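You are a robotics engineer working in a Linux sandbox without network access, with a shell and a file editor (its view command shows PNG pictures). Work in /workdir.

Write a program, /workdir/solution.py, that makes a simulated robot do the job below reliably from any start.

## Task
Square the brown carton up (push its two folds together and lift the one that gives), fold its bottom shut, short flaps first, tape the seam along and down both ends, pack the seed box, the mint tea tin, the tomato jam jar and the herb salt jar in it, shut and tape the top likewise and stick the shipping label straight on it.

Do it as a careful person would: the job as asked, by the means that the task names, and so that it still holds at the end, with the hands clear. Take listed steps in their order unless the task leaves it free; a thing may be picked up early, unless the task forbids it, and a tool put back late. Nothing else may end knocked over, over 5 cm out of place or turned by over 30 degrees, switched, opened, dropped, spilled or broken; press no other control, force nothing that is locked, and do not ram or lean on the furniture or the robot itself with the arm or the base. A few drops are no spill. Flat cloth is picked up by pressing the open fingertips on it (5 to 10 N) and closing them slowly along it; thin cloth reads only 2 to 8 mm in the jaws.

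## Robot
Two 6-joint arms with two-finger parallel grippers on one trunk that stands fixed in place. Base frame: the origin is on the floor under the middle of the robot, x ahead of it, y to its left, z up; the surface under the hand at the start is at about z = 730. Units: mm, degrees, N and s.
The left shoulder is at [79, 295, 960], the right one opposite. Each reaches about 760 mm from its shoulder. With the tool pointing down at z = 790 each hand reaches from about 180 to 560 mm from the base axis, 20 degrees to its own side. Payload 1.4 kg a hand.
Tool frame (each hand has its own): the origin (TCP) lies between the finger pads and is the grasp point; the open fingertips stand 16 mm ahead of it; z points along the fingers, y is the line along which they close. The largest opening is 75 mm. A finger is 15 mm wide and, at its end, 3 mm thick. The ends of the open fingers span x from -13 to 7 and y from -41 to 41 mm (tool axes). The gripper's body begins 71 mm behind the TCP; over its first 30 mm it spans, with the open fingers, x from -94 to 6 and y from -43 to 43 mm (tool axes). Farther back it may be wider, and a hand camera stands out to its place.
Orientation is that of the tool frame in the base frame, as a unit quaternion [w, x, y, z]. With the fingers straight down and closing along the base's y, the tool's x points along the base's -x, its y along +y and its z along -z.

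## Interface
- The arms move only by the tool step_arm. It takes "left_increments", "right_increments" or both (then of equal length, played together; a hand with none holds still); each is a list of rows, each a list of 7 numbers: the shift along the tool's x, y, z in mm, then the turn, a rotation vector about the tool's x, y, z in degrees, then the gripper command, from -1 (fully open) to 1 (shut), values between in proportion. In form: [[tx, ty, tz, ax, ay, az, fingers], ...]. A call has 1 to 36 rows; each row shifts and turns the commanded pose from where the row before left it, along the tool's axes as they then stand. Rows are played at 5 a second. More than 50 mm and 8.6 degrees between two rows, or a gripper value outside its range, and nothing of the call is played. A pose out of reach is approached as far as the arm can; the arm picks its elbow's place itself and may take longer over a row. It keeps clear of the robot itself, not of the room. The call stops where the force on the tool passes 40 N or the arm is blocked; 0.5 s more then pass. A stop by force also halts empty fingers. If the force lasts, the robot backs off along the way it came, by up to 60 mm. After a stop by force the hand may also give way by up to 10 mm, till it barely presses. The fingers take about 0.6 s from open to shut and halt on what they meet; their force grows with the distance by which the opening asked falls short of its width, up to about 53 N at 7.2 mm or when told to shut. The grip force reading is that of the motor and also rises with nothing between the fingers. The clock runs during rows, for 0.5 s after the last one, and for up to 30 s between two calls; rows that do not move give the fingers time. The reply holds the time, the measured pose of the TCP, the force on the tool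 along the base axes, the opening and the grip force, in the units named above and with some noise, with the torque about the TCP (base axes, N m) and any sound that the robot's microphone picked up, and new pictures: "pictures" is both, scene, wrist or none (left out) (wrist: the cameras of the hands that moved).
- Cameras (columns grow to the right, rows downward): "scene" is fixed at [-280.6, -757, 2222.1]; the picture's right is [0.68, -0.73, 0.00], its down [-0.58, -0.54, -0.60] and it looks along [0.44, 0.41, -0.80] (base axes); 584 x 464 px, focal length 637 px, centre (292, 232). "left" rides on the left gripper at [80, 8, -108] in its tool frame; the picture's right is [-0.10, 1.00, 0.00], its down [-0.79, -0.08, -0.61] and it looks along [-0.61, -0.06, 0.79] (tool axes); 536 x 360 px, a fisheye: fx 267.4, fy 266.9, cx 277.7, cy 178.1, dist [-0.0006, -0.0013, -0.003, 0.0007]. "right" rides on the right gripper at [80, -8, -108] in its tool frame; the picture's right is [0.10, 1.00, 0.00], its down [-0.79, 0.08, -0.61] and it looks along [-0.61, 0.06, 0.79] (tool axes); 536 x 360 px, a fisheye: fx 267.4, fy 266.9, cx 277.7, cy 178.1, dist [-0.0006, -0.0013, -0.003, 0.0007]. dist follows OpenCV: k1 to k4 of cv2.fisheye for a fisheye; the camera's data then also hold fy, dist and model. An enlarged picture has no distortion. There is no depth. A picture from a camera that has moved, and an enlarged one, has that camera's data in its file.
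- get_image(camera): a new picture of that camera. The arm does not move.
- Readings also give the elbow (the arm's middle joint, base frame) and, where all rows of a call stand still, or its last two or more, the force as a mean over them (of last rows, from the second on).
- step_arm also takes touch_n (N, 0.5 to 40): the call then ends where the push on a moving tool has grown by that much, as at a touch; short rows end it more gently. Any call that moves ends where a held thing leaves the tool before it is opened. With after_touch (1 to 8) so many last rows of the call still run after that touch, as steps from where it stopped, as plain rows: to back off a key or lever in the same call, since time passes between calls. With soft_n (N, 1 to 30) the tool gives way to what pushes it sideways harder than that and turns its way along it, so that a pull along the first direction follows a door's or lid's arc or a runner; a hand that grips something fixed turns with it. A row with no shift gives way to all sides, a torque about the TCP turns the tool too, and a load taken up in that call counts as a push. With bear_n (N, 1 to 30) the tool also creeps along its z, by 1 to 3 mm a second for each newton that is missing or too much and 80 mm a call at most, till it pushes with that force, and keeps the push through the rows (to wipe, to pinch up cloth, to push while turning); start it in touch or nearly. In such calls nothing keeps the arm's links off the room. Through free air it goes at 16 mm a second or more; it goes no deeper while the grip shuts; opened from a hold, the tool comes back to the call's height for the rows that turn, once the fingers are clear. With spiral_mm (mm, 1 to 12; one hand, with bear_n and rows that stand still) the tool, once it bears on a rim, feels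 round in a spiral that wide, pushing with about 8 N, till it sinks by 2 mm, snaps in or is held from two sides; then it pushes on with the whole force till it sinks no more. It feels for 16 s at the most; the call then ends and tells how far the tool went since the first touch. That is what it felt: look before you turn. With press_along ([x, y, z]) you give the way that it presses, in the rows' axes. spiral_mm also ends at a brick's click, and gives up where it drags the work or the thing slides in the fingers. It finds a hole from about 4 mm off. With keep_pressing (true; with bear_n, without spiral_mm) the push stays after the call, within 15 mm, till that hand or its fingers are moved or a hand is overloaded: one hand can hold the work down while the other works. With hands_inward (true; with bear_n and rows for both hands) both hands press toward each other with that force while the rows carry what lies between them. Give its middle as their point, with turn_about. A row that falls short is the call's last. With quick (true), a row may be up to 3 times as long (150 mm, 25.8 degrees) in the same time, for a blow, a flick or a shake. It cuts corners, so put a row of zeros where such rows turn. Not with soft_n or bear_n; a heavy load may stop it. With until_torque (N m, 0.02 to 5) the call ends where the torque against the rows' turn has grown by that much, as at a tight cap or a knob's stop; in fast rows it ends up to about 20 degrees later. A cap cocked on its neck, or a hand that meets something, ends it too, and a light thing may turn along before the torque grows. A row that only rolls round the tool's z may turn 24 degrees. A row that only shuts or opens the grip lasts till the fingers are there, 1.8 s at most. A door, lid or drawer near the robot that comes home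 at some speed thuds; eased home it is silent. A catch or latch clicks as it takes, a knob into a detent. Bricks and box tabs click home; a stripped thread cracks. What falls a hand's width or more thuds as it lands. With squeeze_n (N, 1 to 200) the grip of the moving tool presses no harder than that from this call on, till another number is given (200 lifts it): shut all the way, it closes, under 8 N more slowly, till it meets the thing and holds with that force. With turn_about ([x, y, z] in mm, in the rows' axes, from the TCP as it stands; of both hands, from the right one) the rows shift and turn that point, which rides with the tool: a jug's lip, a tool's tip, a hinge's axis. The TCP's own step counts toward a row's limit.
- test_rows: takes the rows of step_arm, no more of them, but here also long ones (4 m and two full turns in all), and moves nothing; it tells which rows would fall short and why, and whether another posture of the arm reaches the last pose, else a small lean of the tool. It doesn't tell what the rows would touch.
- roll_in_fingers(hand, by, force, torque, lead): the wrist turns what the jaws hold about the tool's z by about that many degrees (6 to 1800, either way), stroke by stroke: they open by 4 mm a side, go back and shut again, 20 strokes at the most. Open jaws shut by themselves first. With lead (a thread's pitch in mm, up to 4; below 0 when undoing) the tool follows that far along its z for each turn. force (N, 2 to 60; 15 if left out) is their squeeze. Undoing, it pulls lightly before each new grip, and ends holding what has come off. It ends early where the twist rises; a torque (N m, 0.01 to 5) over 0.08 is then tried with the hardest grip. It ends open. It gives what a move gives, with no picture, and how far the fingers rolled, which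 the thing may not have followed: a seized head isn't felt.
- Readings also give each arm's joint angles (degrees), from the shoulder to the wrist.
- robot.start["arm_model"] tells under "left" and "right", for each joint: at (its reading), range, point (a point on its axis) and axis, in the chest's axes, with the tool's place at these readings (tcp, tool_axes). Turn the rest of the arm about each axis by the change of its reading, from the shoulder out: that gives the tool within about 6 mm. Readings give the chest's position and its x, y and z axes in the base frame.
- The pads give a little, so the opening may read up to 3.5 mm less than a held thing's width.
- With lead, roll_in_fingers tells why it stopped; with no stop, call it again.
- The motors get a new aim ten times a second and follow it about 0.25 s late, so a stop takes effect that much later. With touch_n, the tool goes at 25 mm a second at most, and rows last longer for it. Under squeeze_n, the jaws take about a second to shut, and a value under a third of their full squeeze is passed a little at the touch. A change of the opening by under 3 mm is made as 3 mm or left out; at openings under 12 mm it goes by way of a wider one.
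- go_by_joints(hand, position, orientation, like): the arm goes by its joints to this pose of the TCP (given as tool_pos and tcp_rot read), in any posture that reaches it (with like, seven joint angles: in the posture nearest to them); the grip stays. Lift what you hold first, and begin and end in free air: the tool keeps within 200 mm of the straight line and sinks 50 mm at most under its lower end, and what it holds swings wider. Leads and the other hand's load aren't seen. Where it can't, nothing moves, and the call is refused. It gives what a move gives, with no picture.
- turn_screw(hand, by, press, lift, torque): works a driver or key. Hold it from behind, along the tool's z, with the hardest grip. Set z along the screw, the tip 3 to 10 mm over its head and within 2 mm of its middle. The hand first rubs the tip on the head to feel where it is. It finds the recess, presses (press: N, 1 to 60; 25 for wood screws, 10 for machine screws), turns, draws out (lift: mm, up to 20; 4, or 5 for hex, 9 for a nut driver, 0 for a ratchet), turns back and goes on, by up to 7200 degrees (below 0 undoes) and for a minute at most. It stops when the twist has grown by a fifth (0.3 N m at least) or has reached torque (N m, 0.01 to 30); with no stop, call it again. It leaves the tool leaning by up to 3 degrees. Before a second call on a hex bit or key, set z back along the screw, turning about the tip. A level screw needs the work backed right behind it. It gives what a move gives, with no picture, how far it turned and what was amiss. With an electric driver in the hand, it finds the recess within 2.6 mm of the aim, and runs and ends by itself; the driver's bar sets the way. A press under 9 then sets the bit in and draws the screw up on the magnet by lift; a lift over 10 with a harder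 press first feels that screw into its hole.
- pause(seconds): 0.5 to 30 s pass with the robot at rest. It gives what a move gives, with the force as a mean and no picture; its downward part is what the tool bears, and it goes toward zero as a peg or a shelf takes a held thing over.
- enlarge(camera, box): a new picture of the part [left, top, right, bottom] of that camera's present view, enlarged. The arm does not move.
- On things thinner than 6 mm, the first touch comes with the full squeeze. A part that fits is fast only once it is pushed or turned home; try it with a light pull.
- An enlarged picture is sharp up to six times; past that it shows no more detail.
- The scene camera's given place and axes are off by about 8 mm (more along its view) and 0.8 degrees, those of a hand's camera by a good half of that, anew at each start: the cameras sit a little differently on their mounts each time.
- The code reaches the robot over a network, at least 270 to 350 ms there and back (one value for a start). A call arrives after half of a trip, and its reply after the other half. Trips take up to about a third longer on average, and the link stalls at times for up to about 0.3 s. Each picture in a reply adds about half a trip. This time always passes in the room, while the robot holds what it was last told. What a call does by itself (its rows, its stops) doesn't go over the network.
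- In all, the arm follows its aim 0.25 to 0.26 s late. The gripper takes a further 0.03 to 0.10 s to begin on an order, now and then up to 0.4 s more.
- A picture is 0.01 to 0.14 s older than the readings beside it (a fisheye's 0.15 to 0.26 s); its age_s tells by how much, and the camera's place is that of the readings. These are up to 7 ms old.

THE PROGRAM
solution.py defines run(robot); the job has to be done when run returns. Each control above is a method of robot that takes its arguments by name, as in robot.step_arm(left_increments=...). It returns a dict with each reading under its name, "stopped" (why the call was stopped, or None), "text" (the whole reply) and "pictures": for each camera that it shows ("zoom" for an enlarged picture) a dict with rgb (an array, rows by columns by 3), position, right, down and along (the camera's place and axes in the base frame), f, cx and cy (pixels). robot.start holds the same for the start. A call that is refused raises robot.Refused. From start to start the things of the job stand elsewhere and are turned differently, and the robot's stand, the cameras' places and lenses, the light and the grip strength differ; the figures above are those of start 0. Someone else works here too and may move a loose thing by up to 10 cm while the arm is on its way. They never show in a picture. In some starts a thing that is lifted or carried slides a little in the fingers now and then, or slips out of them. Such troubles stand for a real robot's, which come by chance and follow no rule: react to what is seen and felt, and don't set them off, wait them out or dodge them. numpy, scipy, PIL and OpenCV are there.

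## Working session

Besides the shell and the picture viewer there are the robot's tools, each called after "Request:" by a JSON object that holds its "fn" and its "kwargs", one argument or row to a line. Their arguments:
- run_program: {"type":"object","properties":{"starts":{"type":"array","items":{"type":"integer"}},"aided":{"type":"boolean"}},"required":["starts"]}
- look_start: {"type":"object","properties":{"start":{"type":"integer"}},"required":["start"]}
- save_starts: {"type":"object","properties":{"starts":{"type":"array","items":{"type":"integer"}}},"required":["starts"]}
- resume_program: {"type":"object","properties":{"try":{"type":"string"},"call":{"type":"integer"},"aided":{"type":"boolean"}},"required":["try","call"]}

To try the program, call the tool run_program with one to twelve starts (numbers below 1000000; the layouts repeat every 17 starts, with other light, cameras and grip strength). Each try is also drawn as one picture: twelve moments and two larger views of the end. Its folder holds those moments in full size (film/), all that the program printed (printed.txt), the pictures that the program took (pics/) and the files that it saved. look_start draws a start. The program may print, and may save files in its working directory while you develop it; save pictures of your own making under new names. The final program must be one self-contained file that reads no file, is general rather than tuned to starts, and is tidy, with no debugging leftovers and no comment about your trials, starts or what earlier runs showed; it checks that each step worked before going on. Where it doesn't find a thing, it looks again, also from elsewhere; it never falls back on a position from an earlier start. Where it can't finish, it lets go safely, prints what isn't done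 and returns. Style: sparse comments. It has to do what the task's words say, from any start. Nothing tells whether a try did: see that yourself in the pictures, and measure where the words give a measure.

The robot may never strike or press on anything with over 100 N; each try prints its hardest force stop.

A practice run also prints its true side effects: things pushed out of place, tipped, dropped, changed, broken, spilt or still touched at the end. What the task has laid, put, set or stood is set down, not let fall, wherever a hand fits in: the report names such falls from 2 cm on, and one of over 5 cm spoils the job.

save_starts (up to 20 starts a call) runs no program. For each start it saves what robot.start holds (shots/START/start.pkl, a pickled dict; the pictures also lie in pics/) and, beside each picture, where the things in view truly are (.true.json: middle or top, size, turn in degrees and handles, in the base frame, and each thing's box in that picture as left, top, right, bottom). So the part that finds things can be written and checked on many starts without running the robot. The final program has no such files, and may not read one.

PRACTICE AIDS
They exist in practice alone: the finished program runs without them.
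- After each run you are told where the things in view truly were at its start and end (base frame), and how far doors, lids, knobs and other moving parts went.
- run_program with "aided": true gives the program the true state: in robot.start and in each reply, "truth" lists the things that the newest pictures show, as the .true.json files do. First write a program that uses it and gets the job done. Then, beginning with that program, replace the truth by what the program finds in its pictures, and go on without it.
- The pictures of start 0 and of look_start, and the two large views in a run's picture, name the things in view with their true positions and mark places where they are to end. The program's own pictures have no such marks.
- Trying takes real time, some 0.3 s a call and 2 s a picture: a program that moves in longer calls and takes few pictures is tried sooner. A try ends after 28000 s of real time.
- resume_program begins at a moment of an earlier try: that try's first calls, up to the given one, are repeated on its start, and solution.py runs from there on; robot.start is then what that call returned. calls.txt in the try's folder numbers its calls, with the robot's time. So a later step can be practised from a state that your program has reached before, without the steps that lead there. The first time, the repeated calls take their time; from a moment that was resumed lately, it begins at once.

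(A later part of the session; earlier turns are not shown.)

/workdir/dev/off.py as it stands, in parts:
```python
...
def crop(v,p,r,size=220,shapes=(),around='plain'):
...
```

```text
truly, parts that move: brown carton back bottom flap turns from 90 (shut) to 0 (open) degrees: 0 at the start, -10.5 to 90.3 on the way, 90 at the end; brown carton front bottom flap turns from 90 (shut) to 0 (open) degrees: 0 at the start, -0.1 to 90.3 on the way, 90 at the end; brown carton left bottom flap turns from 90 (shut) to 0 (open) degrees: 0 at the start, 0 to 110.9 on the way, 89.7 at the end; brown carton right bottom flap turns from 90 (shut) to 0 (open) degrees: -0 at the start, -0 to 112.5 on the way, 89.7 at the end; brown carton back wall turns from 90 (shut) to 0 (open) degrees: 178 at the start, 45 to 178 on the way, 90.1 at the end; brown carton left wall turns from 90 (shut) to 0 (open) degrees: 2 at the start, 2 to 135 on the way, 89.9 at the end; brown carton right wall turns from 90 (shut) to 0 (open) degrees: 2 at the start, 2 to 135 on the way, 89.9 at the end; brown carton back top flap turns from 90 (shut) to 0 (open) degrees: 0 at the start, -9.7 to 90.3 on the way, 90.1 at the end
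Mishap in take_label: stopped in row 3 (left hand): the force on the tool passed its limit at 40 N (the readings are from after the stop); the commanded pose is now the measured one

start 69: the program ran to its end; ended at 1769 s after 565 calls; force stops 0; side effects: none; picture: runs/074_start69/film.png
truly, at the start (base frame, mm): brown carton middle [439.0, -191.0, 732.0], turned -70.0 degrees; seed box middle [426.0, 6.0, 745.0], turned 131.0 degrees; brown carton inside top [397.0, -206.0, 813.0], turned -70.0 degrees; mint tea tin middle [296.0, 235.0, 762.0], turned -89.0 degrees; tomato jam jar middle [303.0, 24.0, 761.0], turned -46.0 degrees; herb salt jar middle [394.0, 164.0, 759.0], turned -74.0 degrees; shipping label middle [597.0, 36.0, 805.0], turned -114.0 degrees; brown carton left bottom flap middle [345.0, -188.0, 738.0], turned to 0.0 degrees (shut 90.0, open 0.0); brown carton front bottom flap middle [354.0, -223.0, 732.0], turned to 0.0 degrees (shut 90.0, open 0.0); brown carton left wall middle [427.0, -158.0, 738.0], turned to 2.0 degrees (shut 90.0, open 0.0); wooden tray middle [430.0, 496.0, 747.0], turned -90.0 degrees; brown carton left top flap middle [509.0, -128.0, 738.0], turned to 0.0 degrees (shut 90.0, open 0.0); brown carton back bottom flap middle [409.0, -373.0, 741.0], turned to 0.0 degrees (shut 90.0, open 0.0); brown carton front top flap middle [525.0, -159.0, 732.0], turned to 0.0 degrees (shut 90.0, open 0.0); brown carton back wall middle [495.0, -341.0, 741.0], turned to 178.0 degrees (shut 90.0, open 0.0); brown carton right bottom flap middle [425.0, -404.0, 735.0], turned to -0.0 degrees (shut 90.0, open 0.0)
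truly, at the end (base frame, mm): brown carton middle [569.0, -120.0, 782.0], turned -61.0 degrees; shipping label middle [467.0, -189.0, 835.0], turned -152.0 degrees; wooden tray middle [430.0, 496.0, 747.0], turned -90.0 degrees
truly, parts that move: brown carton left bottom flap turns from 90 (shut) to 0 (open) degrees: 0 at the start, -0.1 to 108.7 on the way, 89.7 at the end; brown carton front bottom flap turns from 90 (shut) to 0 (open) degrees: 0 at the start, -0.6 to 90.3 on the way, 90 at the end; brown carton left wall turns from 90 (shut) to 0 (open) degrees: 2 at the start, 2 to 135 on the way, 89.9 at the end; brown carton left top flap turns from 90 (shut) to 0 (open) degrees: 0 at the start, 0 to 99.4 on the way, 89.8 at the end; brown carton back bottom flap turns from 90 (shut) to 0 (open) degrees: 0 at the start, -17.1 to 90.2 on the way, 90 at the end; brown carton front top flap turns from 90 (shut) to 0 (open) degrees: 0 at the start, -10.9 to 90.3 on the way, 90.1 at the end; brown carton back wall turns from 90 (shut) to 0 (open) degrees: 178 at the start, 45 to 178 on the way, 90.1 at the end; brown carton right bottom flap turns from 90 (shut) to 0 (open) degrees: -0 at the start, -0 to 109 on the way, 89.7 at the end

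start 72: the program ran to its end; ended at 885 s after 277 calls; force stops 0; side effects: none; picture: runs/074_start72/film.png
truly, at the start (base frame, mm): brown carton middle [410.0, -137.0, 732.0], turned -90.0 degrees; seed box middle [415.0, 60.0, 745.0], turned -82.0 degrees; brown carton inside top [365.0, -137.0, 813.0], turned -90.0 degrees; mint tea tin middle [280.0, 249.0, 762.0], turned 134.0 degrees; tomato jam jar middle [281.0, 71.0, 761.0], turned -89.0 degrees; herb salt jar middle [371.0, 170.0, 759.0], turned 123.0 degrees; shipping label middle [545.0, 128.0, 805.0], turned -90.0 degrees; brown carton left bottom flap middle [323.0, -102.0, 738.0], turned to 0.0 degrees (shut 90.0, open 0.0); brown carton front bottom flap middle [319.0, -137.0, 732.0], turned to 0.0 degrees (shut 90.0, open 0.0); brown carton left wall middle [410.0, -102.0, 738.0], turned to 2.0 degrees (shut 90.0, open 0.0); brown carton back bottom flap middle [319.0, -297.0, 741.0], turned to 0.0 degrees (shut 90.0, open 0.0); brown carton left top flap middle [497.0, -102.0, 738.0], turned to 0.0 degrees (shut 90.0, open 0.0); brown carton back wall middle [410.0, -297.0, 741.0], turned to 178.0 degrees (shut 90.0, open 0.0); brown carton front top flap middle [501.0, -137.0, 732.0], turned to 0.0 degrees (shut 90.0, open 0.0); brown carton right bottom flap middle [323.0, -332.0, 735.0], turned to -0.0 degrees (shut 90.0, open 0.0); label feeder middle [571.0, 128.0, 767.0], turned -90.0 degrees
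truly, at the end (base frame, mm): brown carton middle [186.0, 140.0, 856.0], turned -78.0 degrees; seed box middle [534.0, 280.0, 745.0], turned 48.0 degrees; tomato jam jar middle [455.0, 231.0, 761.0], turned -5.0 degrees; shipping label middle [545.0, 128.0, 805.0], turned -90.0 degrees; brown carton left bottom flap middle [248.0, 231.0, 907.0], turned to 86.8 degrees (shut 90.0, open 0.0); brown carton left wall middle [242.0, 271.0, 858.0], turned to 89.9 degrees (shut 90.0, open 0.0); brown carton back bottom flap middle [314.0, 167.0, 940.0], turned to 46.3 degrees (shut 90.0, open 0.0); brown carton front bottom flap middle [208.0, 145.0, 939.0], turned to 39.8 degrees (shut 90.0, open 0.0); brown carton back wall middle [346.0, 173.0, 862.0], turned to 90.1 degrees (shut 90.0, open 0.0); brown carton left top flap middle [245.0, 270.0, 771.0], turned to 1.5 degrees (shut 90.0, open 0.0); brown carton right bottom flap middle [279.0, 82.0, 909.0], turned to 86.8 degrees (shut 90.0, open 0.0); brown carton back top flap middle [345.0, 172.0, 771.0], turned to 6.8 degrees (shut 90.0, open 0.0); brown carton right wall middle [290.0, 42.0, 860.0], turned to 89.9 degrees (shut 90.0, open 0.0); brown carton front top flap middle [189.0, 140.0, 764.0], turned to -0.4 degrees (shut 90.0, open 0.0); red tape gun middle [358.0, -614.0, 759.0], turned 56.0 degrees; wooden tray middle [430.0, 546.0, 747.0], turned -90.0 degrees
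truly, parts that move: brown carton left bottom flap turns from 90 (shut) to 0 (open) degrees: 0 at the start, 0 to 109.9 on the way, 86.8 at the end; brown carton front bottom flap turns from 90 (shut) to 0 (open) degrees: 0 at the start, -0.9 to 75.6 on the way, 39.8 at the end; brown carton left wall turns from 90 (shut) to 0 (open) degrees: 2 at the start, 2 to 135 on the way, 89.9 at the end; brown carton back bottom flap turns from 90 (shut) to 0 (open) degrees: 0 at the start, -11.2 to 90 on the way, 46.3 at the end; brown carton left top flap turns from 90 (shut) to 0 (open) degrees: 0 at the start, 0 to 1.5 on the way, 1.5 at the end; brown carton back wall turns from 90 (shut) to 0 (open) degrees: 178 at the start, 45 to 178 on the way, 90.1 at the end; brown carton front top flap turns from 90 (shut) to 0 (open) degrees: 0 at the start, -0.4 to 1 on the way, -0.4 at the end; brown carton right bottom flap turns from 90 (shut) to 0 (open) degrees: -0 at the start, -0 to 109.8 on the way, 86.8 at the end
Stopped: the carton is not as it should be. Not done: tape the bottom, turn the carton upright, pack the items, fold the top shut, tape the top, put the tape gun back, stick the label on.

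start 75: the program ran to its end; ended at 1571 s after 522 calls; force stops 0; side effects: none; picture: runs/074_start75/film.png
truly, at the start (base frame, mm): brown carton middle [407.0, -204.0, 732.0], turned -77.0 degrees; seed box middle [447.0, 42.0, 745.0], turned 57.0 degrees; brown carton inside top [364.0, -214.0, 813.0], turned -77.0 degrees; mint tea tin middle [447.0, 166.0, 762.0], turned -138.0 degrees; tomato jam jar middle [321.0, 18.0, 761.0], turned 130.0 degrees; herb salt jar middle [357.0, 138.0, 759.0], turned -34.0 degrees; shipping label middle [596.0, 52.0, 805.0], turned -82.0 degrees; brown carton left bottom flap middle [314.0, -190.0, 738.0], turned to 0.0 degrees (shut 90.0, open 0.0); brown carton left wall middle [400.0, -170.0, 738.0], turned to 2.0 degrees (shut 90.0, open 0.0); brown carton front bottom flap middle [318.0, -225.0, 732.0], turned to 0.0 degrees (shut 90.0, open 0.0); brown carton left top flap middle [485.0, -150.0, 738.0], turned to 0.0 degrees (shut 90.0, open 0.0); brown carton front top flap middle [496.0, -184.0, 732.0], turned to 0.0 degrees (shut 90.0, open 0.0); brown carton back bottom flap middle [354.0, -381.0, 741.0], turned to 0.0 degrees (shut 90.0, open 0.0); brown carton back wall middle [443.0, -360.0, 741.0], turned to 178.0 degrees (shut 90.0, open 0.0); wooden tray middle [430.0, 496.0, 747.0], turned -90.0 degrees; brown carton back top flap middle [532.0, -339.0, 741.0], turned to 0.0 degrees (shut 90.0, open 0.0)
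truly, at the end (base frame, mm): brown carton middle [507.0, -209.0, 782.0], turned -81.0 degrees; shipping label middle [390.0, -239.0, 836.0], turned -171.0 degrees; brown carton back top flap middle [386.0, -228.0, 833.0], turned to 90.1 degrees (shut 90.0, open 0.0); brown carton right top flap middle [438.0, -297.0, 829.0], turned to 89.8 degrees (shut 90.0, open 0.0); brown carton back wall middle [345.0, -234.0, 782.0], turned to 90.2 degrees (shut 90.0, open 0.0); brown carton right wall middle [444.0, -337.0, 782.0], turned to 89.8 degrees (shut 90.0, open 0.0); brown carton front top flap middle [467.0, -215.0, 833.0], turned to 90.1 degrees (shut 90.0, open 0.0); brown carton left top flap middle [414.0, -146.0, 829.0], turned to 89.8 degrees (shut 90.0, open 0.0); wooden tray middle [430.0, 496.0, 747.0], turned -90.0 degrees; brown carton left wall middle [408.0, -106.0, 782.0], turned to 89.8 degrees (shut 90.0, open 0.0)
truly, parts that move: brown carton left bottom flap turns from 90 (shut) to 0 (open) degrees: 0 at the start, 0 to 109.3 on the way, 89.7 at the end; brown carton left wall turns from 90 (shut) to 0 (open) degrees: 2 at the start, 2 to 135 on the way, 89.8 at the end; brown carton front bottom flap turns from 90 (shut) to 0 (open) degrees: 0 at the start, -0.6 to 90.3 on the way, 90 at the end; brown carton left top flap turns from 90 (shut) to 0 (open) degrees: 0 at the start, 0 to 97.8 on the way, 89.8 at the end; brown carton front top flap turns from 90 (shut) to 0 (open) degrees: 0 at the start, -9.4 to 90.3 on the way, 90.1 at the end; brown carton back bottom flap turns from 90 (shut) to 0 (open) degrees: 0 at the start, -19.4 to 90.3 on the way, 90 at the end; brown carton back wall turns from 90 (shut) to 0 (open) degrees: 178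 at the start, 45 to 178 on the way, 90.2 at the end; brown carton back top flap turns from 90 (shut) to 0 (open) degrees: 0 at the start, -9.1 to 90.3 on the way, 90.1 at the end

start 82: the program ran to its end; ended at 1886 s after 595 calls; force stops 2, the hardest at 40 N; side effects: none; picture: runs/074_start82/film.png
truly, at the start (base frame, mm): brown carton middle [336.0, -209.0, 732.0], turned -87.0 degrees; seed box middle [361.0, -15.0, 745.0], turned 95.0 degrees; brown carton inside top [291.0, -211.0, 813.0], turned -87.0 degrees; mint tea tin middle [433.0, 245.0, 762.0], turned 111.0 degrees; tomato jam jar middle [306.0, 180.0, 761.0], turned -75.0 degrees; herb salt jar middle [379.0, 111.0, 759.0], turned -87.0 degrees; shipping label middle [526.0, 102.0, 805.0], turned -70.0 degrees; brown carton left wall middle [334.0, -174.0, 738.0], turned to 2.0 degrees (shut 90.0, open 0.0); brown carton left bottom flap middle [246.0, -179.0, 738.0], turned to 0.0 degrees (shut 90.0, open 0.0); wooden tray middle [430.0, 496.0, 747.0], turned -90.0 degrees; brown carton front bottom flap middle [245.0, -214.0, 732.0], turned to 0.0 degrees (shut 90.0, open 0.0); brown carton left top flap middle [421.0, -168.0, 738.0], turned to 0.0 degrees (shut 90.0, open 0.0); brown carton front top flap middle [427.0, -203.0, 732.0], turned to 0.0 degrees (shut 90.0, open 0.0); brown carton back wall middle [345.0, -368.0, 741.0], turned to 178.0 degrees (shut 90.0, open 0.0); brown carton back bottom flap middle [254.0, -374.0, 741.0], turned to 0.0 degrees (shut 90.0, open 0.0); brown carton back top flap middle [436.0, -363.0, 741.0], turned to 0.0 degrees (shut 90.0, open 0.0)
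truly, at the end (base frame, mm): brown carton middle [504.0, -159.0, 782.0], turned -71.0 degrees; shipping label middle [394.0, -196.0, 835.0], turned -162.0 degrees; brown carton back top flap middle [387.0, -196.0, 833.0], turned to 90.0 degrees (shut 90.0, open 0.0); brown carton right top flap middle [452.0, -256.0, 829.0], turned to 89.7 degrees (shut 90.0, open 0.0); brown carton back wall middle [349.0, -209.0, 782.0], turned to 89.0 degrees (shut 90.0, open 0.0); brown carton right wall middle [464.0, -294.0, 782.0], turned to 91.0 degrees (shut 90.0, open 0.0); brown carton front top flap middle [466.0, -172.0, 833.0], turned to 90.0 degrees (shut 90.0, open 0.0); brown carton left top flap middle [401.0, -112.0, 829.0], turned to 89.7 degrees (shut 90.0, open 0.0); brown carton back bottom flap middle [387.0, -196.0, 732.0], turned to 90.0 degrees (shut 90.0, open 0.0); wooden tray middle [430.0, 497.0, 747.0], turned -90.0 degrees; brown carton left wall middle [389.0, -73.0, 782.0], turned to 91.0 degrees (shut 90.0, open 0.0); red tape gun middle [463.0, -614.0, 759.0], turned -7.0 degrees; label feeder middle [551.0, 111.0, 767.0], turned -70.0 degrees
truly, parts that move: brown carton left wall turns from 90 (shut) to 0 (open) degrees: 2 at the start, 2 to 135 on the way, 91 at the end; brown carton left bottom flap turns from 90 (shut) to 0 (open) degrees: 0 at the start, 0 to 111.6 on the way, 89.7 at the end; brown carton front bottom flap turns from 90 (shut) to 0 (open) degrees: 0 at the start, -14.1 to 90.3 on the way, 90 at the end; brown carton left top flap turns from 90 (shut) to 0 (open) degrees: 0 at the start, 0 to 98.9 on the way, 89.7 at the end; brown carton front top flap turns from 90 (shut) to 0 (open) degrees: 0 at the start, -9.6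 to 90.3 on the way, 90 at the end; brown carton back wall turns from 90 (shut) to 0 (open) degrees: 178 at the start, 45 to 178 on the way, 89 at the end; brown carton back bottom flap turns from 90 (shut) to 0 (open) degrees: 0 at the start, -18.7 to 90.3 on the way, 90 at the end; brown carton back top flap turns from 90 (shut) to 0 (open) degrees: 0 at the start, -8.4 to 90.1 on the way, 90 at the end
seed box: stopped in row 1 (left hand): the force on the tool passed its limit at 40 N (the readings are from after the stop); the commanded pose is now the measured one
seed box: stopped in row 1 (left hand): the force on the tool passed its limit at 40 N (the readings are from after the stop); the commanded pose is now the measured one

start 101: the program ran to its end; ended at 1411 s after 447 calls; force stops 0; side effects: none; picture: runs/074_start101/film.png
truly, at the start (base frame, mm): brown carton middle [335.0, -155.0, 732.0], turned -100.0 degrees; seed box middle [397.0, 40.0, 745.0], turned -79.0 degrees; brown carton inside top [291.0, -147.0, 813.0], turned -100.0 degrees; mint tea tin middle [289.0, 199.0, 762.0], turned -176.0 degrees; tomato jam jar middle [238.0, 22.0, 761.0], turned -75.0 degrees; herb salt jar middle [362.0, 141.0, 759.0], turned 8.0 degrees; shipping label middle [506.0, 190.0, 805.0], turned -104.0 degrees; brown carton left bottom flap middle [255.0, -105.0, 738.0], turned to 0.0 degrees (shut 90.0, open 0.0); brown carton front bottom flap middle [245.0, -139.0, 732.0], turned to 0.0 degrees (shut 90.0, open 0.0); brown carton left wall middle [341.0, -121.0, 738.0], turned to 2.0 degrees (shut 90.0, open 0.0); label feeder middle [531.0, 183.0, 767.0], turned -104.0 degrees; brown carton left top flap middle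 [427.0, -136.0, 738.0], turned to 0.0 degrees (shut 90.0, open 0.0); brown carton back bottom flap middle [216.0, -296.0, 741.0], turned to 0.0 degrees (shut 90.0, open 0.0); brown carton front top flap middle [425.0, -172.0, 732.0], turned to 0.0 degrees (shut 90.0, open 0.0); brown carton back wall middle [306.0, -312.0, 741.0], turned to 178.0 degrees (shut 90.0, open 0.0); brown carton right bottom flap middle [214.0, -331.0, 735.0], turned to -0.0 degrees (shut 90.0, open 0.0)
truly, at the end (base frame, mm): brown carton middle [506.0, -93.0, 782.0], turned -59.0 degrees; shipping label middle [404.0, -159.0, 835.0], turned -150.0 degrees; wooden tray middle [380.0, 546.0, 747.0], turned -90.0 degrees; label feeder middle [531.0, 183.0, 767.0], turned -104.0 degrees
truly, parts that move: brown carton left bottom flap turns from 90 (shut) to 0 (open) degrees: 0 at the start, 0 to 109.7 on the way, 89.7 at the end; brown carton front bottom flap turns from 90 (shut) to 0 (open) degrees: 0 at the start, 0 to 90.3 on the way, 90 at the end; brown carton left wall turns from 90 (shut) to 0 (open) degrees: 2 at the start, 2 to 135 on the way, 89.9 at the end; brown carton left top flap turns from 90 (shut) to 0 (open) degrees: 0 at the start, 0 to 99.3 on the way, 89.8 at the end; brown carton back bottom flap turns from 90 (shut) to 0 (open) degrees: 0 at the start, -17 to 90.3 on the way, 90 at the end; brown carton front top flap turns from 90 (shut) to 0 (open) degrees: 0 at the start, -10.3 to 90.3 on the way, 90.1 at the end; brown carton back wall turns from 90 (shut) to 0 (open) degrees: 178 at the start, 45 to 178 on the way, 90.1 at the end; brown carton right bottom flap turns from 90 (shut) to 0 (open) degrees: -0 at the start, -0 to 108.5 on the way, 89.7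 at the end

start 93: the program ran to its end; ended at 1490 s after 477 calls; force stops 0; side effects: none; picture: runs/074_start93/film.png
truly, at the start (base frame, mm): seed box middle [498.0, 88.0, 745.0], turned 154.0 degrees; brown carton inside top [415.0, -137.0, 813.0], turned -90.0 degrees; mint tea tin middle [384.0, 212.0, 762.0], turned -20.0 degrees; tomato jam jar middle [361.0, 18.0, 761.0], turned 155.0 degrees; herb salt jar middle [469.0, 184.0, 759.0], turned -72.0 degrees; shipping label middle [595.0, 128.0, 805.0], turned -90.0 degrees; brown carton left bottom flap middle [373.0, -102.0, 738.0], turned to 0.0 degrees (shut 90.0, open 0.0); brown carton front bottom flap middle [369.0, -137.0, 732.0], turned to 0.0 degrees (shut 90.0, open 0.0); brown carton back bottom flap middle [369.0, -297.0, 741.0], turned to 0.0 degrees (shut 90.0, open 0.0); brown carton left wall middle [460.0, -102.0, 738.0], turned to 2.0 degrees (shut 90.0, open 0.0); brown carton back wall middle [460.0, -297.0, 741.0], turned to 178.0 degrees (shut 90.0, open 0.0); brown carton left top flap middle [547.0, -102.0, 738.0], turned to 0.0 degrees (shut 90.0, open 0.0); brown carton front top flap middle [551.0, -137.0, 732.0], turned to 0.0 degrees (shut 90.0, open 0.0); brown carton back top flap middle [551.0, -297.0, 741.0], turned to 0.0 degrees (shut 90.0, open 0.0); label feeder middle [621.0, 128.0, 767.0], turned -90.0 degrees
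truly, at the end (base frame, mm): brown carton middle [505.0, -125.0, 782.0], turned -55.0 degrees; shipping label middle [408.0, -196.0, 835.0], turned -147.0 degrees; wooden tray middle [480.0, 546.0, 747.0], turned -90.0 degrees
truly, parts that move: brown carton left bottom flap turns from 90 (shut) to 0 (open) degrees: 0 at the start, 0 to 110.2 on the way, 89.7 at the end; brown carton front bottom flap turns from 90 (shut) to 0 (open) degrees: 0 at the start, -0.3 to 90.3 on the way, 90 at the end; brown carton back bottom flap turns from 90 (shut) to 0 (open) degrees: 0 at the start, -17.9 to 90.3 on the way, 90 at the end; brown carton left wall turns from 90 (shut) to 0 (open) degrees: 2 at the start, 2 to 135 on the way, 92.1 at the end; brown carton back wall turns from 90 (shut) to 0 (open) degrees: 178 at the start, 45 to 178 on the way, 87.9 at the end; brown carton left top flap turns from 90 (shut) to 0 (open) degrees: 0 at the start, 0 to 100.9 on the way, 89.8 at the end; brown carton front top flap turns from 90 (shut) to 0 (open) degrees: 0 at the start, -8.8 to 90.3 on the way, 90.1 at the end; brown carton back top flap turns from 90 (shut) to 0 (open) degrees: 0 at the start, -8.8 to 90.3 on the way, 90.1 at the end

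start 107: the program ran to its end; ended at 1535 s after 500 calls; force stops 0; side effects: none; picture: runs/074_start107/film.png
truly, at the start (base frame, mm): seed box middle [560.0, 273.0, 745.0], turned 175.0 degrees; brown carton inside top [465.0, -87.0, 813.0], turned -90.0 degrees; mint tea tin middle [405.0, 245.0, 762.0], turned 32.0 degrees; tomato jam jar middle [416.0, 142.0, 761.0], turned -158.0 degrees; herb salt jar middle [670.0, 65.0, 759.0], turned -66.0 degrees; shipping label middle [645.0, 178.0, 805.0], turned -90.0 degrees; brown carton front bottom flap middle [419.0, -87.0, 732.0], turned to 0.0 degrees (shut 90.0, open 0.0); brown carton left bottom flap middle [423.0, -52.0, 738.0], turned to 0.0 degrees (shut 90.0, open 0.0); brown carton back bottom flap middle [419.0, -247.0, 741.0], turned to 0.0 degrees (shut 90.0, open 0.0); brown carton right bottom flap middle [423.0, -282.0, 735.0], turned to -0.0 degrees (shut 90.0, open 0.0); brown carton left wall middle [510.0, -52.0, 738.0], turned to 2.0 degrees (shut 90.0, open 0.0); brown carton back wall middle [510.0, -247.0, 741.0], turned to 178.0 degrees (shut 90.0, open 0.0); brown carton right wall middle [510.0, -282.0, 735.0], turned to 2.0 degrees (shut 90.0, open 0.0); brown carton left top flap middle [597.0, -52.0, 738.0], turned to 0.0 degrees (shut 90.0, open 0.0); brown carton front top flap middle [601.0, -87.0, 732.0], turned to 0.0 degrees (shut 90.0, open 0.0); label feeder middle [671.0, 178.0, 767.0], turned -90.0 degrees
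truly, at the end (base frame, mm): brown carton middle [545.0, -91.0, 782.0], turned -52.0 degrees; shipping label middle [453.0, -173.0, 835.0], turned -143.0 degrees
truly, parts that move: brown carton front bottom flap turns from 90 (shut) to 0 (open) degrees: 0 at the start, -1.1 to 90.3 on the way, 90 at the end; brown carton left bottom flap turns from 90 (shut) to 0 (open) degrees: 0 at the start, -0.1 to 110.3 on the way, 89.7 at the end; brown carton back bottom flap turns from 90 (shut) to 0 (open) degrees: 0 at the start, -17 to 90.3 on the way, 90 at the end; brown carton right bottom flap turns from 90 (shut) to 0 (open) degrees: -0 at the start, -0 to 108.5 on the way, 89.7 at the end; brown carton left wall turns from 90 (shut) to 0 (open) degrees: 2 at the start, 2 to 135 on the way, 91.6 at the end; brown carton back wall turns from 90 (shut) to 0 (open) degrees: 178 at the start, 45 to 178 on the way, 88.4 at the end; brown carton right wall turns from 90 (shut) to 0 (open) degrees: 2 at the start, 2 to 135 on the way, 91.6 at the end; brown carton left top flap turns from 90 (shut) to 0 (open) degrees: 0 at the start, 0 to 100.5 on the way, 89.8 at the end
Mishap in return_gun: stopped in row 36 (right hand): the held thing left the tool; the commanded pose is now the measured one

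start 115: the program ran to its end; ended at 1648 s after 570 calls; force stops 1, the hardest at 51 N; side effects: none; picture: runs/074_start115/film.png
truly, at the start (base frame, mm): brown carton middle [255.0, -105.0, 732.0], turned -61.0 degrees; seed box middle [259.0, 257.0, 745.0], turned -159.0 degrees; brown carton inside top [216.0, -127.0, 813.0], turned -61.0 degrees; mint tea tin middle [322.0, 99.0, 762.0], turned -31.0 degrees; tomato jam jar middle [213.0, 96.0, 761.0], turned -127.0 degrees; herb salt jar middle [389.0, 279.0, 759.0], turned 81.0 degrees; shipping label middle [452.0, 113.0, 805.0], turned -80.0 degrees; label feeder middle [478.0, 118.0, 767.0], turned -80.0 degrees; brown carton left wall middle [238.0, -74.0, 738.0], turned to 2.0 degrees (shut 90.0, open 0.0); brown carton left top flap middle [315.0, -32.0, 738.0], turned to 0.0 degrees (shut 90.0, open 0.0); brown carton front top flap middle [335.0, -61.0, 732.0], turned to 0.0 degrees (shut 90.0, open 0.0); brown carton left bottom flap middle [162.0, -117.0, 738.0], turned to 0.0 degrees (shut 90.0, open 0.0); brown carton front bottom flap middle [175.0, -149.0, 732.0], turned to 0.0 degrees (shut 90.0, open 0.0); brown carton back wall middle [333.0, -245.0, 741.0], turned to 178.0 degrees (shut 90.0, open 0.0); brown carton back top flap middle [412.0, -201.0, 741.0], turned to 0.0 degrees (shut 90.0, open 0.0); brown carton back bottom flap middle [253.0, -289.0, 741.0], turned to 0.0 degrees (shut 90.0, open 0.0)
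truly, at the end (base frame, mm): brown carton middle [498.0, -128.0, 782.0], turned -58.0 degrees; shipping label middle [393.0, -199.0, 835.0], turned -149.0 degrees; brown carton back top flap middle [392.0, -191.0, 833.0], turned to 90.1 degrees (shut 90.0, open 0.0); brown carton right top flap middle [468.0, -234.0, 829.0], turned to 89.8 degrees (shut 90.0, open 0.0); brown carton back wall middle [357.0, -212.0, 782.0], turned to 89.5 degrees (shut 90.0, open 0.0); brown carton front top flap middle [463.0, -149.0, 833.0], turned to 90.1 degrees (shut 90.0, open 0.0); brown carton right wall middle [489.0, -269.0, 782.0], turned to 90.5 degrees (shut 90.0, open 0.0); brown carton left top flap middle [387.0, -105.0, 829.0], turned to 89.8 degrees (shut 90.0, open 0.0); red tape gun middle [346.0, -528.0, 759.0], turned 23.0 degrees; wooden tray middle [330.0, 546.0, 747.0], turned -90.0 degrees; brown carton back bottom flap middle [392.0, -191.0, 732.0], turned to 90.0 degrees (shut 90.0, open 0.0); brown carton left wall middle [366.0, -70.0, 782.0], turned to 90.5 degrees (shut 90.0, open 0.0); label feeder middle [478.0, 118.0, 767.0], turned -80.0 degrees
truly, parts that move: brown carton left wall turns from 90 (shut) to 0 (open) degrees: 2 at the start, 2 to 135 on the way, 90.5 at the end; brown carton left top flap turns from 90 (shut) to 0 (open) degrees: 0 at the start, 0 to 98.9 on the way, 89.8 at the end; brown carton front top flap turns from 90 (shut) to 0 (open) degrees: 0 at the start, -9.7 to 90.3 on the way, 90.1 at the end; brown carton left bottom flap turns from 90 (shut) to 0 (open) degrees: 0 at the start, 0 to 109.4 on the way, 89.7 at the end; brown carton front bottom flap turns from 90 (shut) to 0 (open) degrees: 0 at the start,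 -16.1 to 90.2 on the way, 90 at the end; brown carton back wall turns from 90 (shut) to 0 (open) degrees: 178 at the start, 45 to 178 on the way, 89.5 at the end; brown carton back top flap turns from 90 (shut) to 0 (open) degrees: 0 at the start, -9.1 to 90.3 on the way, 90.1 at the end; brown carton back bottom flap turns from 90 (shut) to 0 (open) degrees: 0 at the start, -14.3 to 90.3 on the way, 90 at the end
tomato jam jar: stopped in row 7 (left hand): the held thing left the tool; the commanded pose is now the measured one
mint tea tin: stopped in row 8 (left hand): the force on the tool passed its limit at 51 N (the readings are from after the stop); the commanded pose is now the measured one
Mishap in return_gun: stopped in row 6 (right hand): the held thing left the tool; the commanded pose is now the measured one

start 96: the program ran to its end; ended at 1726 s after 552 calls; force stops 0; side effects: none; picture: runs/074_start96/film.png
truly, at the start (base frame, mm): brown carton middle [510.0, -87.0, 732.0], turned -90.0 degrees; seed box middle [680.0, 35.0, 745.0], turned 98.0 degrees; brown carton inside top [465.0, -87.0, 813.0], turned -90.0 degrees; mint tea tin middle [482.0, 286.0, 762.0], turned 114.0 degrees; tomato jam jar middle [384.0, 95.0, 761.0], turned -162.0 degrees; herb salt jar middle [561.0, 230.0, 759.0], turned 112.0 degrees; shipping label middle [645.0, 178.0, 805.0], turned -90.0 degrees; brown carton front bottom flap middle [419.0, -87.0, 732.0], turned to 0.0 degrees (shut 90.0, open 0.0); brown carton left bottom flap middle [423.0, -52.0, 738.0], turned to 0.0 degrees (shut 90.0, open 0.0); brown carton back bottom flap middle [419.0, -247.0, 741.0], turned to 0.0 degrees (shut 90.0, open 0.0); brown carton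 right bottom flap middle [423.0, -282.0, 735.0], turned to -0.0 degrees (shut 90.0, open 0.0); brown carton left wall middle [510.0, -52.0, 738.0], turned to 2.0 degrees (shut 90.0, open 0.0); brown carton back wall middle [510.0, -247.0, 741.0], turned to 178.0 degrees (shut 90.0, open 0.0); brown carton right wall middle [510.0, -282.0, 735.0], turned to 2.0 degrees (shut 90.0, open 0.0); wooden tray middle [530.0, 596.0, 747.0], turned -90.0 degrees; brown carton left top flap middle [597.0, -52.0, 738.0], turned to 0.0 degrees (shut 90.0, open 0.0)
truly, at the end (base frame, mm): brown carton middle [543.0, -50.0, 782.0], turned -47.0 degrees; shipping label middle [463.0, -132.0, 835.0], turned -137.0 degrees
truly, parts that move: brown carton front bottom flap turns from 90 (shut) to 0 (open) degrees: 0 at the start, -0.6 to 90.3 on the way, 90 at the end; brown carton left bottom flap turns from 90 (shut) to 0 (open) degrees: 0 at the start, 0 to 110 on the way, 89.7 at the end; brown carton back bottom flap turns from 90 (shut) to 0 (open) degrees: 0 at the start, -17.5 to 90.3 on the way, 90 at the end; brown carton right bottom flap turns from 90 (shut) to 0 (open) degrees: -0 at the start, -0 to 110 on the way, 89.7 at the end; brown carton left wall turns from 90 (shut) to 0 (open) degrees: 2 at the start, 2 to 135 on the way, 91.3 at the end; brown carton back wall turns from 90 (shut) to 0 (open) degrees: 178 at the start, 45 to 178 on the way, 88.7 at the end; brown carton right wall turns from 90 (shut) to 0 (open) degrees: 2 at the start, 2 to 135 on the way, 91.3 at the end; brown carton left top flap turns from 90 (shut) to 0 (open) degrees: 0 at the start, 0 to 98.4 on the way, 89.8 at the end
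herb salt jar: the jaws read 0.0 mm
```

View /workdir/runs/074_start72/film.png

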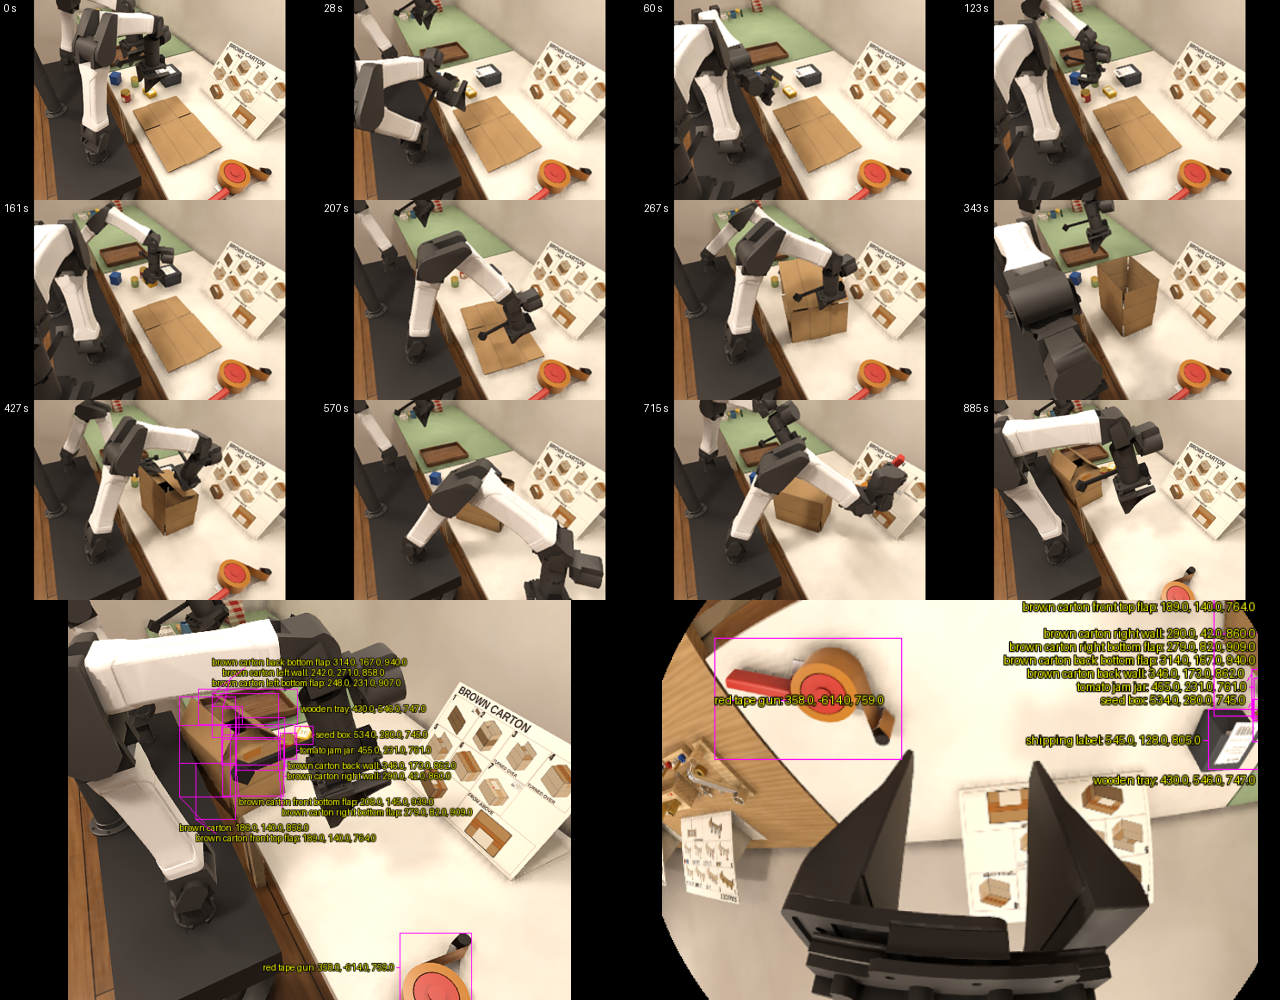

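```bash
cd /workdir; tail -62 runs/074_start72/calls.txt | awk '{printf "%s:%s:%s ", $1,$2,substr($4,1,4)} END {print ""}'; ls runs/074_start72/pics | grep png | tail -28 | tr '\n' ' '; echo; ls runs/074_start72/film; echo; ls runs/074_start95/pics | grep png | tail -60 | tr '\n' ' '; ls runs/074_start95/film | tr '\n' ' '; grep -n "def bridge" -A8 src/f_poses.py; grep -n "^BRIDGING" -A3 src/f_poses.py
```

```text
214:691.2:step 215:691.6:enla 216:692.2:get_ 217:695.4:step 218:698.8:step 219:700.9:step 220:709.2:step 221:710.9:step 222:714.9:step 223:717.5:step 224:720.8:step 225:722.5:step 226:725.9:step 227:729.3:step 228:731.2:step 229:734.1:step 230:740.0:step 231:742.7:step 232:746.2:step 233:748.9:step 234:750.9:step 235:757.6:step 236:760.7:step 237:762.4:step 238:764.1:step 239:765.8:step 240:767.5:step 241:769.2:step 242:771.0:step 243:772.7:step 244:774.7:step 245:778.2:step 246:781.9:step 247:787.4:step 248:790.6:step 249:792.9:step 250:795.2:step 251:798.6:step 252:803.7:step 253:807.5:step 254:815.7:step 255:816.8:step 256:818.6:step 257:820.3:step 258:821.6:step 259:823.5:step 260:825.7:step 261:830.1:step 262:830.6:enla 263:831.2:get_ 264:838.0:step 265:838.4:get_ 266:844.1:step 267:844.5:get_ 268:855.4:step 269:855.8:get_ 270:864.0:step 271:864.4:get_ 272:871.9:step 273:872.3:get_ 274:881.7:step 275:884.6:step 
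209_right.png 211_right.png 213_right.png 216_zoom.png 217_right.png 219_right.png 221_right.png 223_zoom.png 224_right.png 226_right.png 229_right.png 231_zoom.png 232_right.png 234_right.png 236_right.png 238_right.png 241_right.png 243_zoom.png 244_right.png 257_zoom.png 258_right.png 307_zoom.png 308_left.png 310_right.png 313_right.png 315_left.png 317_right.png 319_left.png 
00_0s.png
01_28s.png
02_60s.png
03_123s.png
04_161s.png
05_207s.png
06_267s.png
07_343s.png
08_427s.png
09_570s.png
10_715s.png
11_885s.png

024_left.png 026_left.png 029_left.png 031_left.png 034_left.png 036_left.png 039_left.png 042_left.png 044_scene.png 047_left.png 071_zoom.png 072_right.png 095_zoom.png 096_right.png 098_right.png 115_zoom.png 116_left.png 118_left.png 131_zoom.png 132_left.png 135_right.png 145_zoom.png 146_left.png 149_left.png 174_zoom.png 175_left.png 178_right.png 188_zoom.png 189_left.png 199_zoom.png 200_left.png 210_zoom.png 211_left.png 213_zoom.png 214_right.png 225_zoom.png 226_right.png 249_zoom.png 250_left.png 253_right.png 256_zoom.png 257_right.png 288_zoom.png 289_left.png 291_right.png 301_zoom.png 303_zoom.png 304_right.png 338_zoom.png 340_right.png 350_zoom.png 352_zoom.png 353_right.png 394_right.png 396_right.png 398_right.png 399_zoom.png 402_zoom.png 404_right.png 406_right.png 00_0s.png 01_30s.png 02_79s.png 03_137s.png 04_178s.png 05_241s.png 06_357s.png 07_450s.png 08_568s.png 09_704s.png 10_973s.png 11_1129s.png 106:def bridge(C, z, tilt, force=0):
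107-    """The left hand's open fingers on both long flaps."""
108-    return touch(C, (0, 70, CARD + z), pointing(-90, tilt), vec(7, 0, 16), (0, 0, -force))
109-
110-
111-def corner_pin(C, z, way, force=0):
112-    return touch(C, (56, 75, CARD + z), pointing(*way, -90), TIP, (0, 0, -force))
113-
114-
156:BRIDGING = Reach('left', lambda C, tilt: [bridge(C, 70, tilt), bridge(C, 0, tilt, 21)], (32, 40, 48, 24), 75)
157-ROLLING = Reach('right', lambda C, _: [roller_at(C, *k) for k in ((130, -58, 39, (-5, -1)), (135, 12, 39, (0, -4)), (160, -40, 54), (-170, -40, 120),
158-                                                               (-130, -55, 120, (6, 0)), (-100, 12, 85, (0, -9)))], (0,), 22, balls_at(inv(GUN_GRIP), GUN_BALLS))
159-PINNING = Reach('left', lambda C, way: [corner_pin(C, 2, way, 14), corner_pin(C, 40, way)], ((-140, 54), (-130, 56), (-137, 60), (-130, 62), (-148, 56)), beside=ROLLING)
```

```bash
cd /workdir; cmp solution.py /tmp/solution074.py && echo same; ls runs | grep 074; ls runs/074_start91; ls runs/074_start91/film
```

```text
same
074_start101
074_start104
074_start107
074_start115
074_start69
074_start72
074_start75
074_start82
074_start91
074_start93
074_start95
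074_start96
calls.txt
film
film.png
pics
printed.txt
solution.py
00_0s.png
01_45s.png
02_89s.png
03_162s.png
04_233s.png
05_331s.png
06_513s.png
07_710s.png
08_931s.png
09_1106s.png
10_1297s.png
11_1469s.png
```

```bash
cd /workdir; python3 - <<'E'
from PIL import Image
import glob
for s in (91,104):
    im=Image.open(f'runs/074_start{s}/film.png'); print(im.size)
    print(Image.open(glob.glob(f'runs/074_start{s}/film/11_*')[0]).size)
E
ls runs/074_start91/pics | tail -20; tail -30 runs/074_start91/printed.txt
```

```text
(1280, 1000)
(640, 400)
(1280, 1000)
(640, 400)
500_zoom.json
500_zoom.png
501_right.json
501_right.png
511_zoom.json
511_zoom.png
512_right.json
512_right.png
515_left.json
515_left.png
521_zoom.json
521_zoom.png
539_zoom.json
539_zoom.png
540_left.json
540_left.png
541_right.json
541_right.png
543_left.json
543_left.png
```

View /workdir/runs/074_start91/film.png

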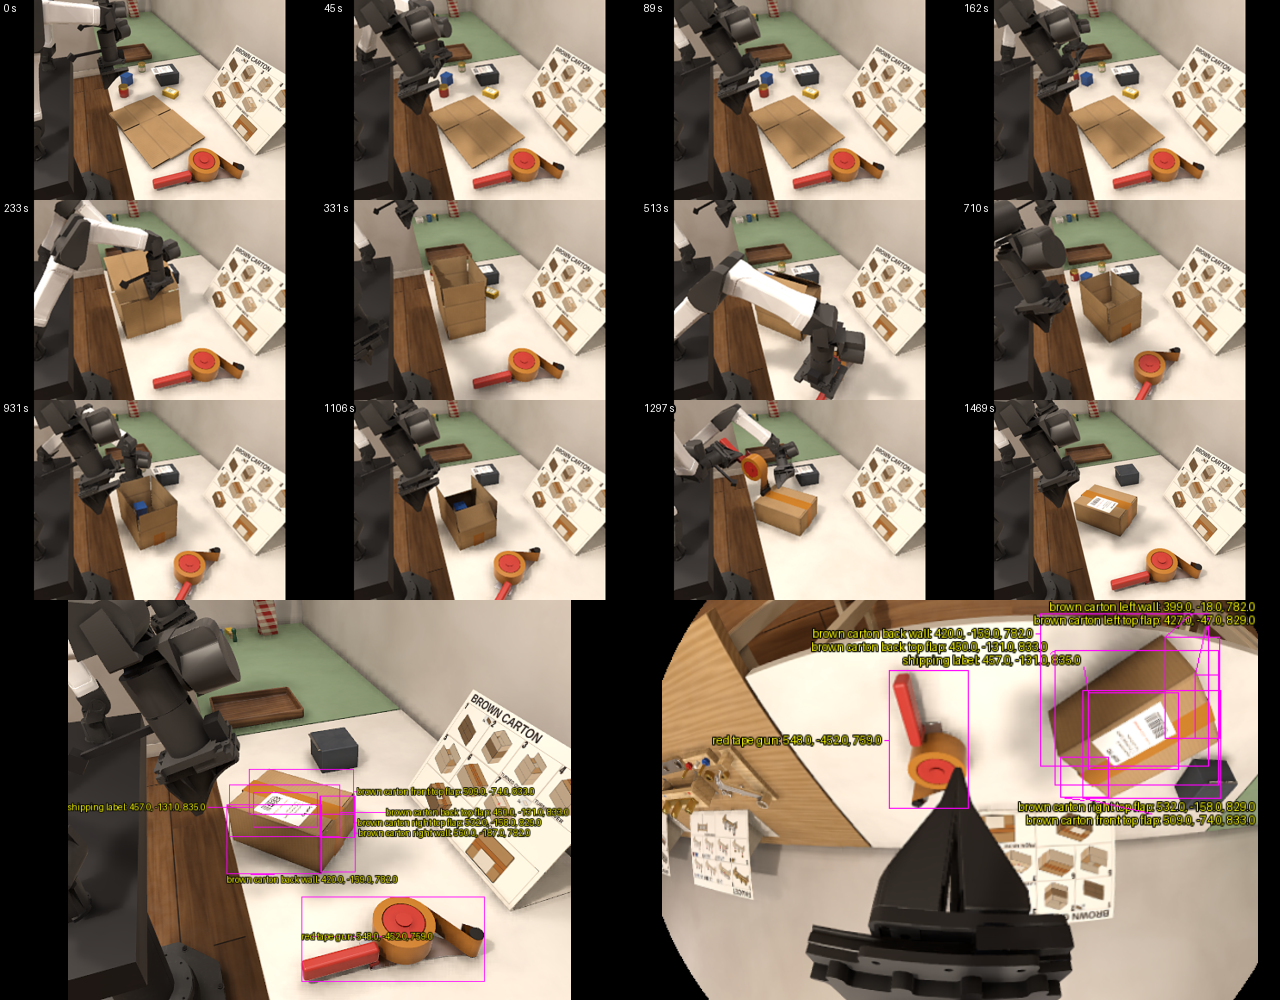

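```bash
cd /workdir; python3 - <<'E'
from PIL import Image, ImageDraw
import glob
S=[91,104,69,75,82,101,93,107,115,96]
W=Image.new('RGB',(4*480,3*400))
for i,s in enumerate(S):
    im=Image.open(glob.glob(f'runs/074_start{s}/film/11_*')[0]).convert('RGB')
    im=im.crop((160,60,480,330)).resize((480,400),Image.LANCZOS)
    ImageDraw.Draw(im).text((5,5),str(s),fill=(255,255,0))
    W.paste(im,((i%4)*480,(i//4)*400))
W.save('/tmp/end10.png')
W=Image.new('RGB',(4*480,3*400))
for i,s in enumerate(S):
    fs=sorted(glob.glob(f'runs/074_start{s}/pics/*_left.png'))
    im=Image.open(fs[-1]).convert('RGB')
    im=im.resize((480,322),Image.LANCZOS)
    ImageDraw.Draw(im).text((5,5),str(s)+' '+fs[-1].split('/')[-1],fill=(255,255,0))
    W.paste(im,((i%4)*480,(i//4)*400))
W.save('/tmp/end10_left.png')
E
for s in 91 104 69 75 82 101 93 107 115 96 72 95; do echo "== $s"; cat runs/074_start$s/printed.txt; done
```

```text
== 91
== 104
Mishap in take_label: stopped in row 3 (left hand): the force on the tool passed its limit at 40 N (the readings are from after the stop); the commanded pose is now the measured one
== 69
== 75
== 82
seed box: stopped in row 1 (left hand): the force on the tool passed its limit at 40 N (the readings are from after the stop); the commanded pose is now the measured one
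seed box: stopped in row 1 (left hand): the force on the tool passed its limit at 40 N (the readings are from after the stop); the commanded pose is now the measured one
== 101
== 93
== 107
Mishap in return_gun: stopped in row 36 (right hand): the held thing left the tool; the commanded pose is now the measured one
== 115
tomato jam jar: stopped in row 7 (left hand): the held thing left the tool; the commanded pose is now the measured one
mint tea tin: stopped in row 8 (left hand): the force on the tool passed its limit at 51 N (the readings are from after the stop); the commanded pose is now the measured one
Mishap in return_gun: stopped in row 6 (right hand): the held thing left the tool; the commanded pose is now the measured one
== 96
herb salt jar: the jaws read 0.0 mm
== 72
Stopped: the carton is not as it should be. Not done: tape the bottom, turn the carton upright, pack the items, fold the top shut, tape the top, put the tape gun back, stick the label on.
== 95
Mishap in lay_tape: stopped in row 7 (left hand): the held thing left the tool; the commanded pose is now the measured one
Mishap in lay_tape: stopped in row 8 (left hand): the held thing left the tool; the commanded pose is now the measured one
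Mishap in lay_tape: stopped in row 7 (left hand): the held thing left the tool; the commanded pose is now the measured one
Mishap in lay_tape: stopped in row 8 (left hand): the held thing left the tool; the commanded pose is now the measured one
Mishap in return_gun: stopped in row 19 (right hand): the held thing left the tool; the commanded pose is now the measured one
Stopped: the tape does not hold. Not done: tape the bottom, turn the carton upright, pack the items, fold the top shut, tape the top, put the tape gun back, stick the label on.
```

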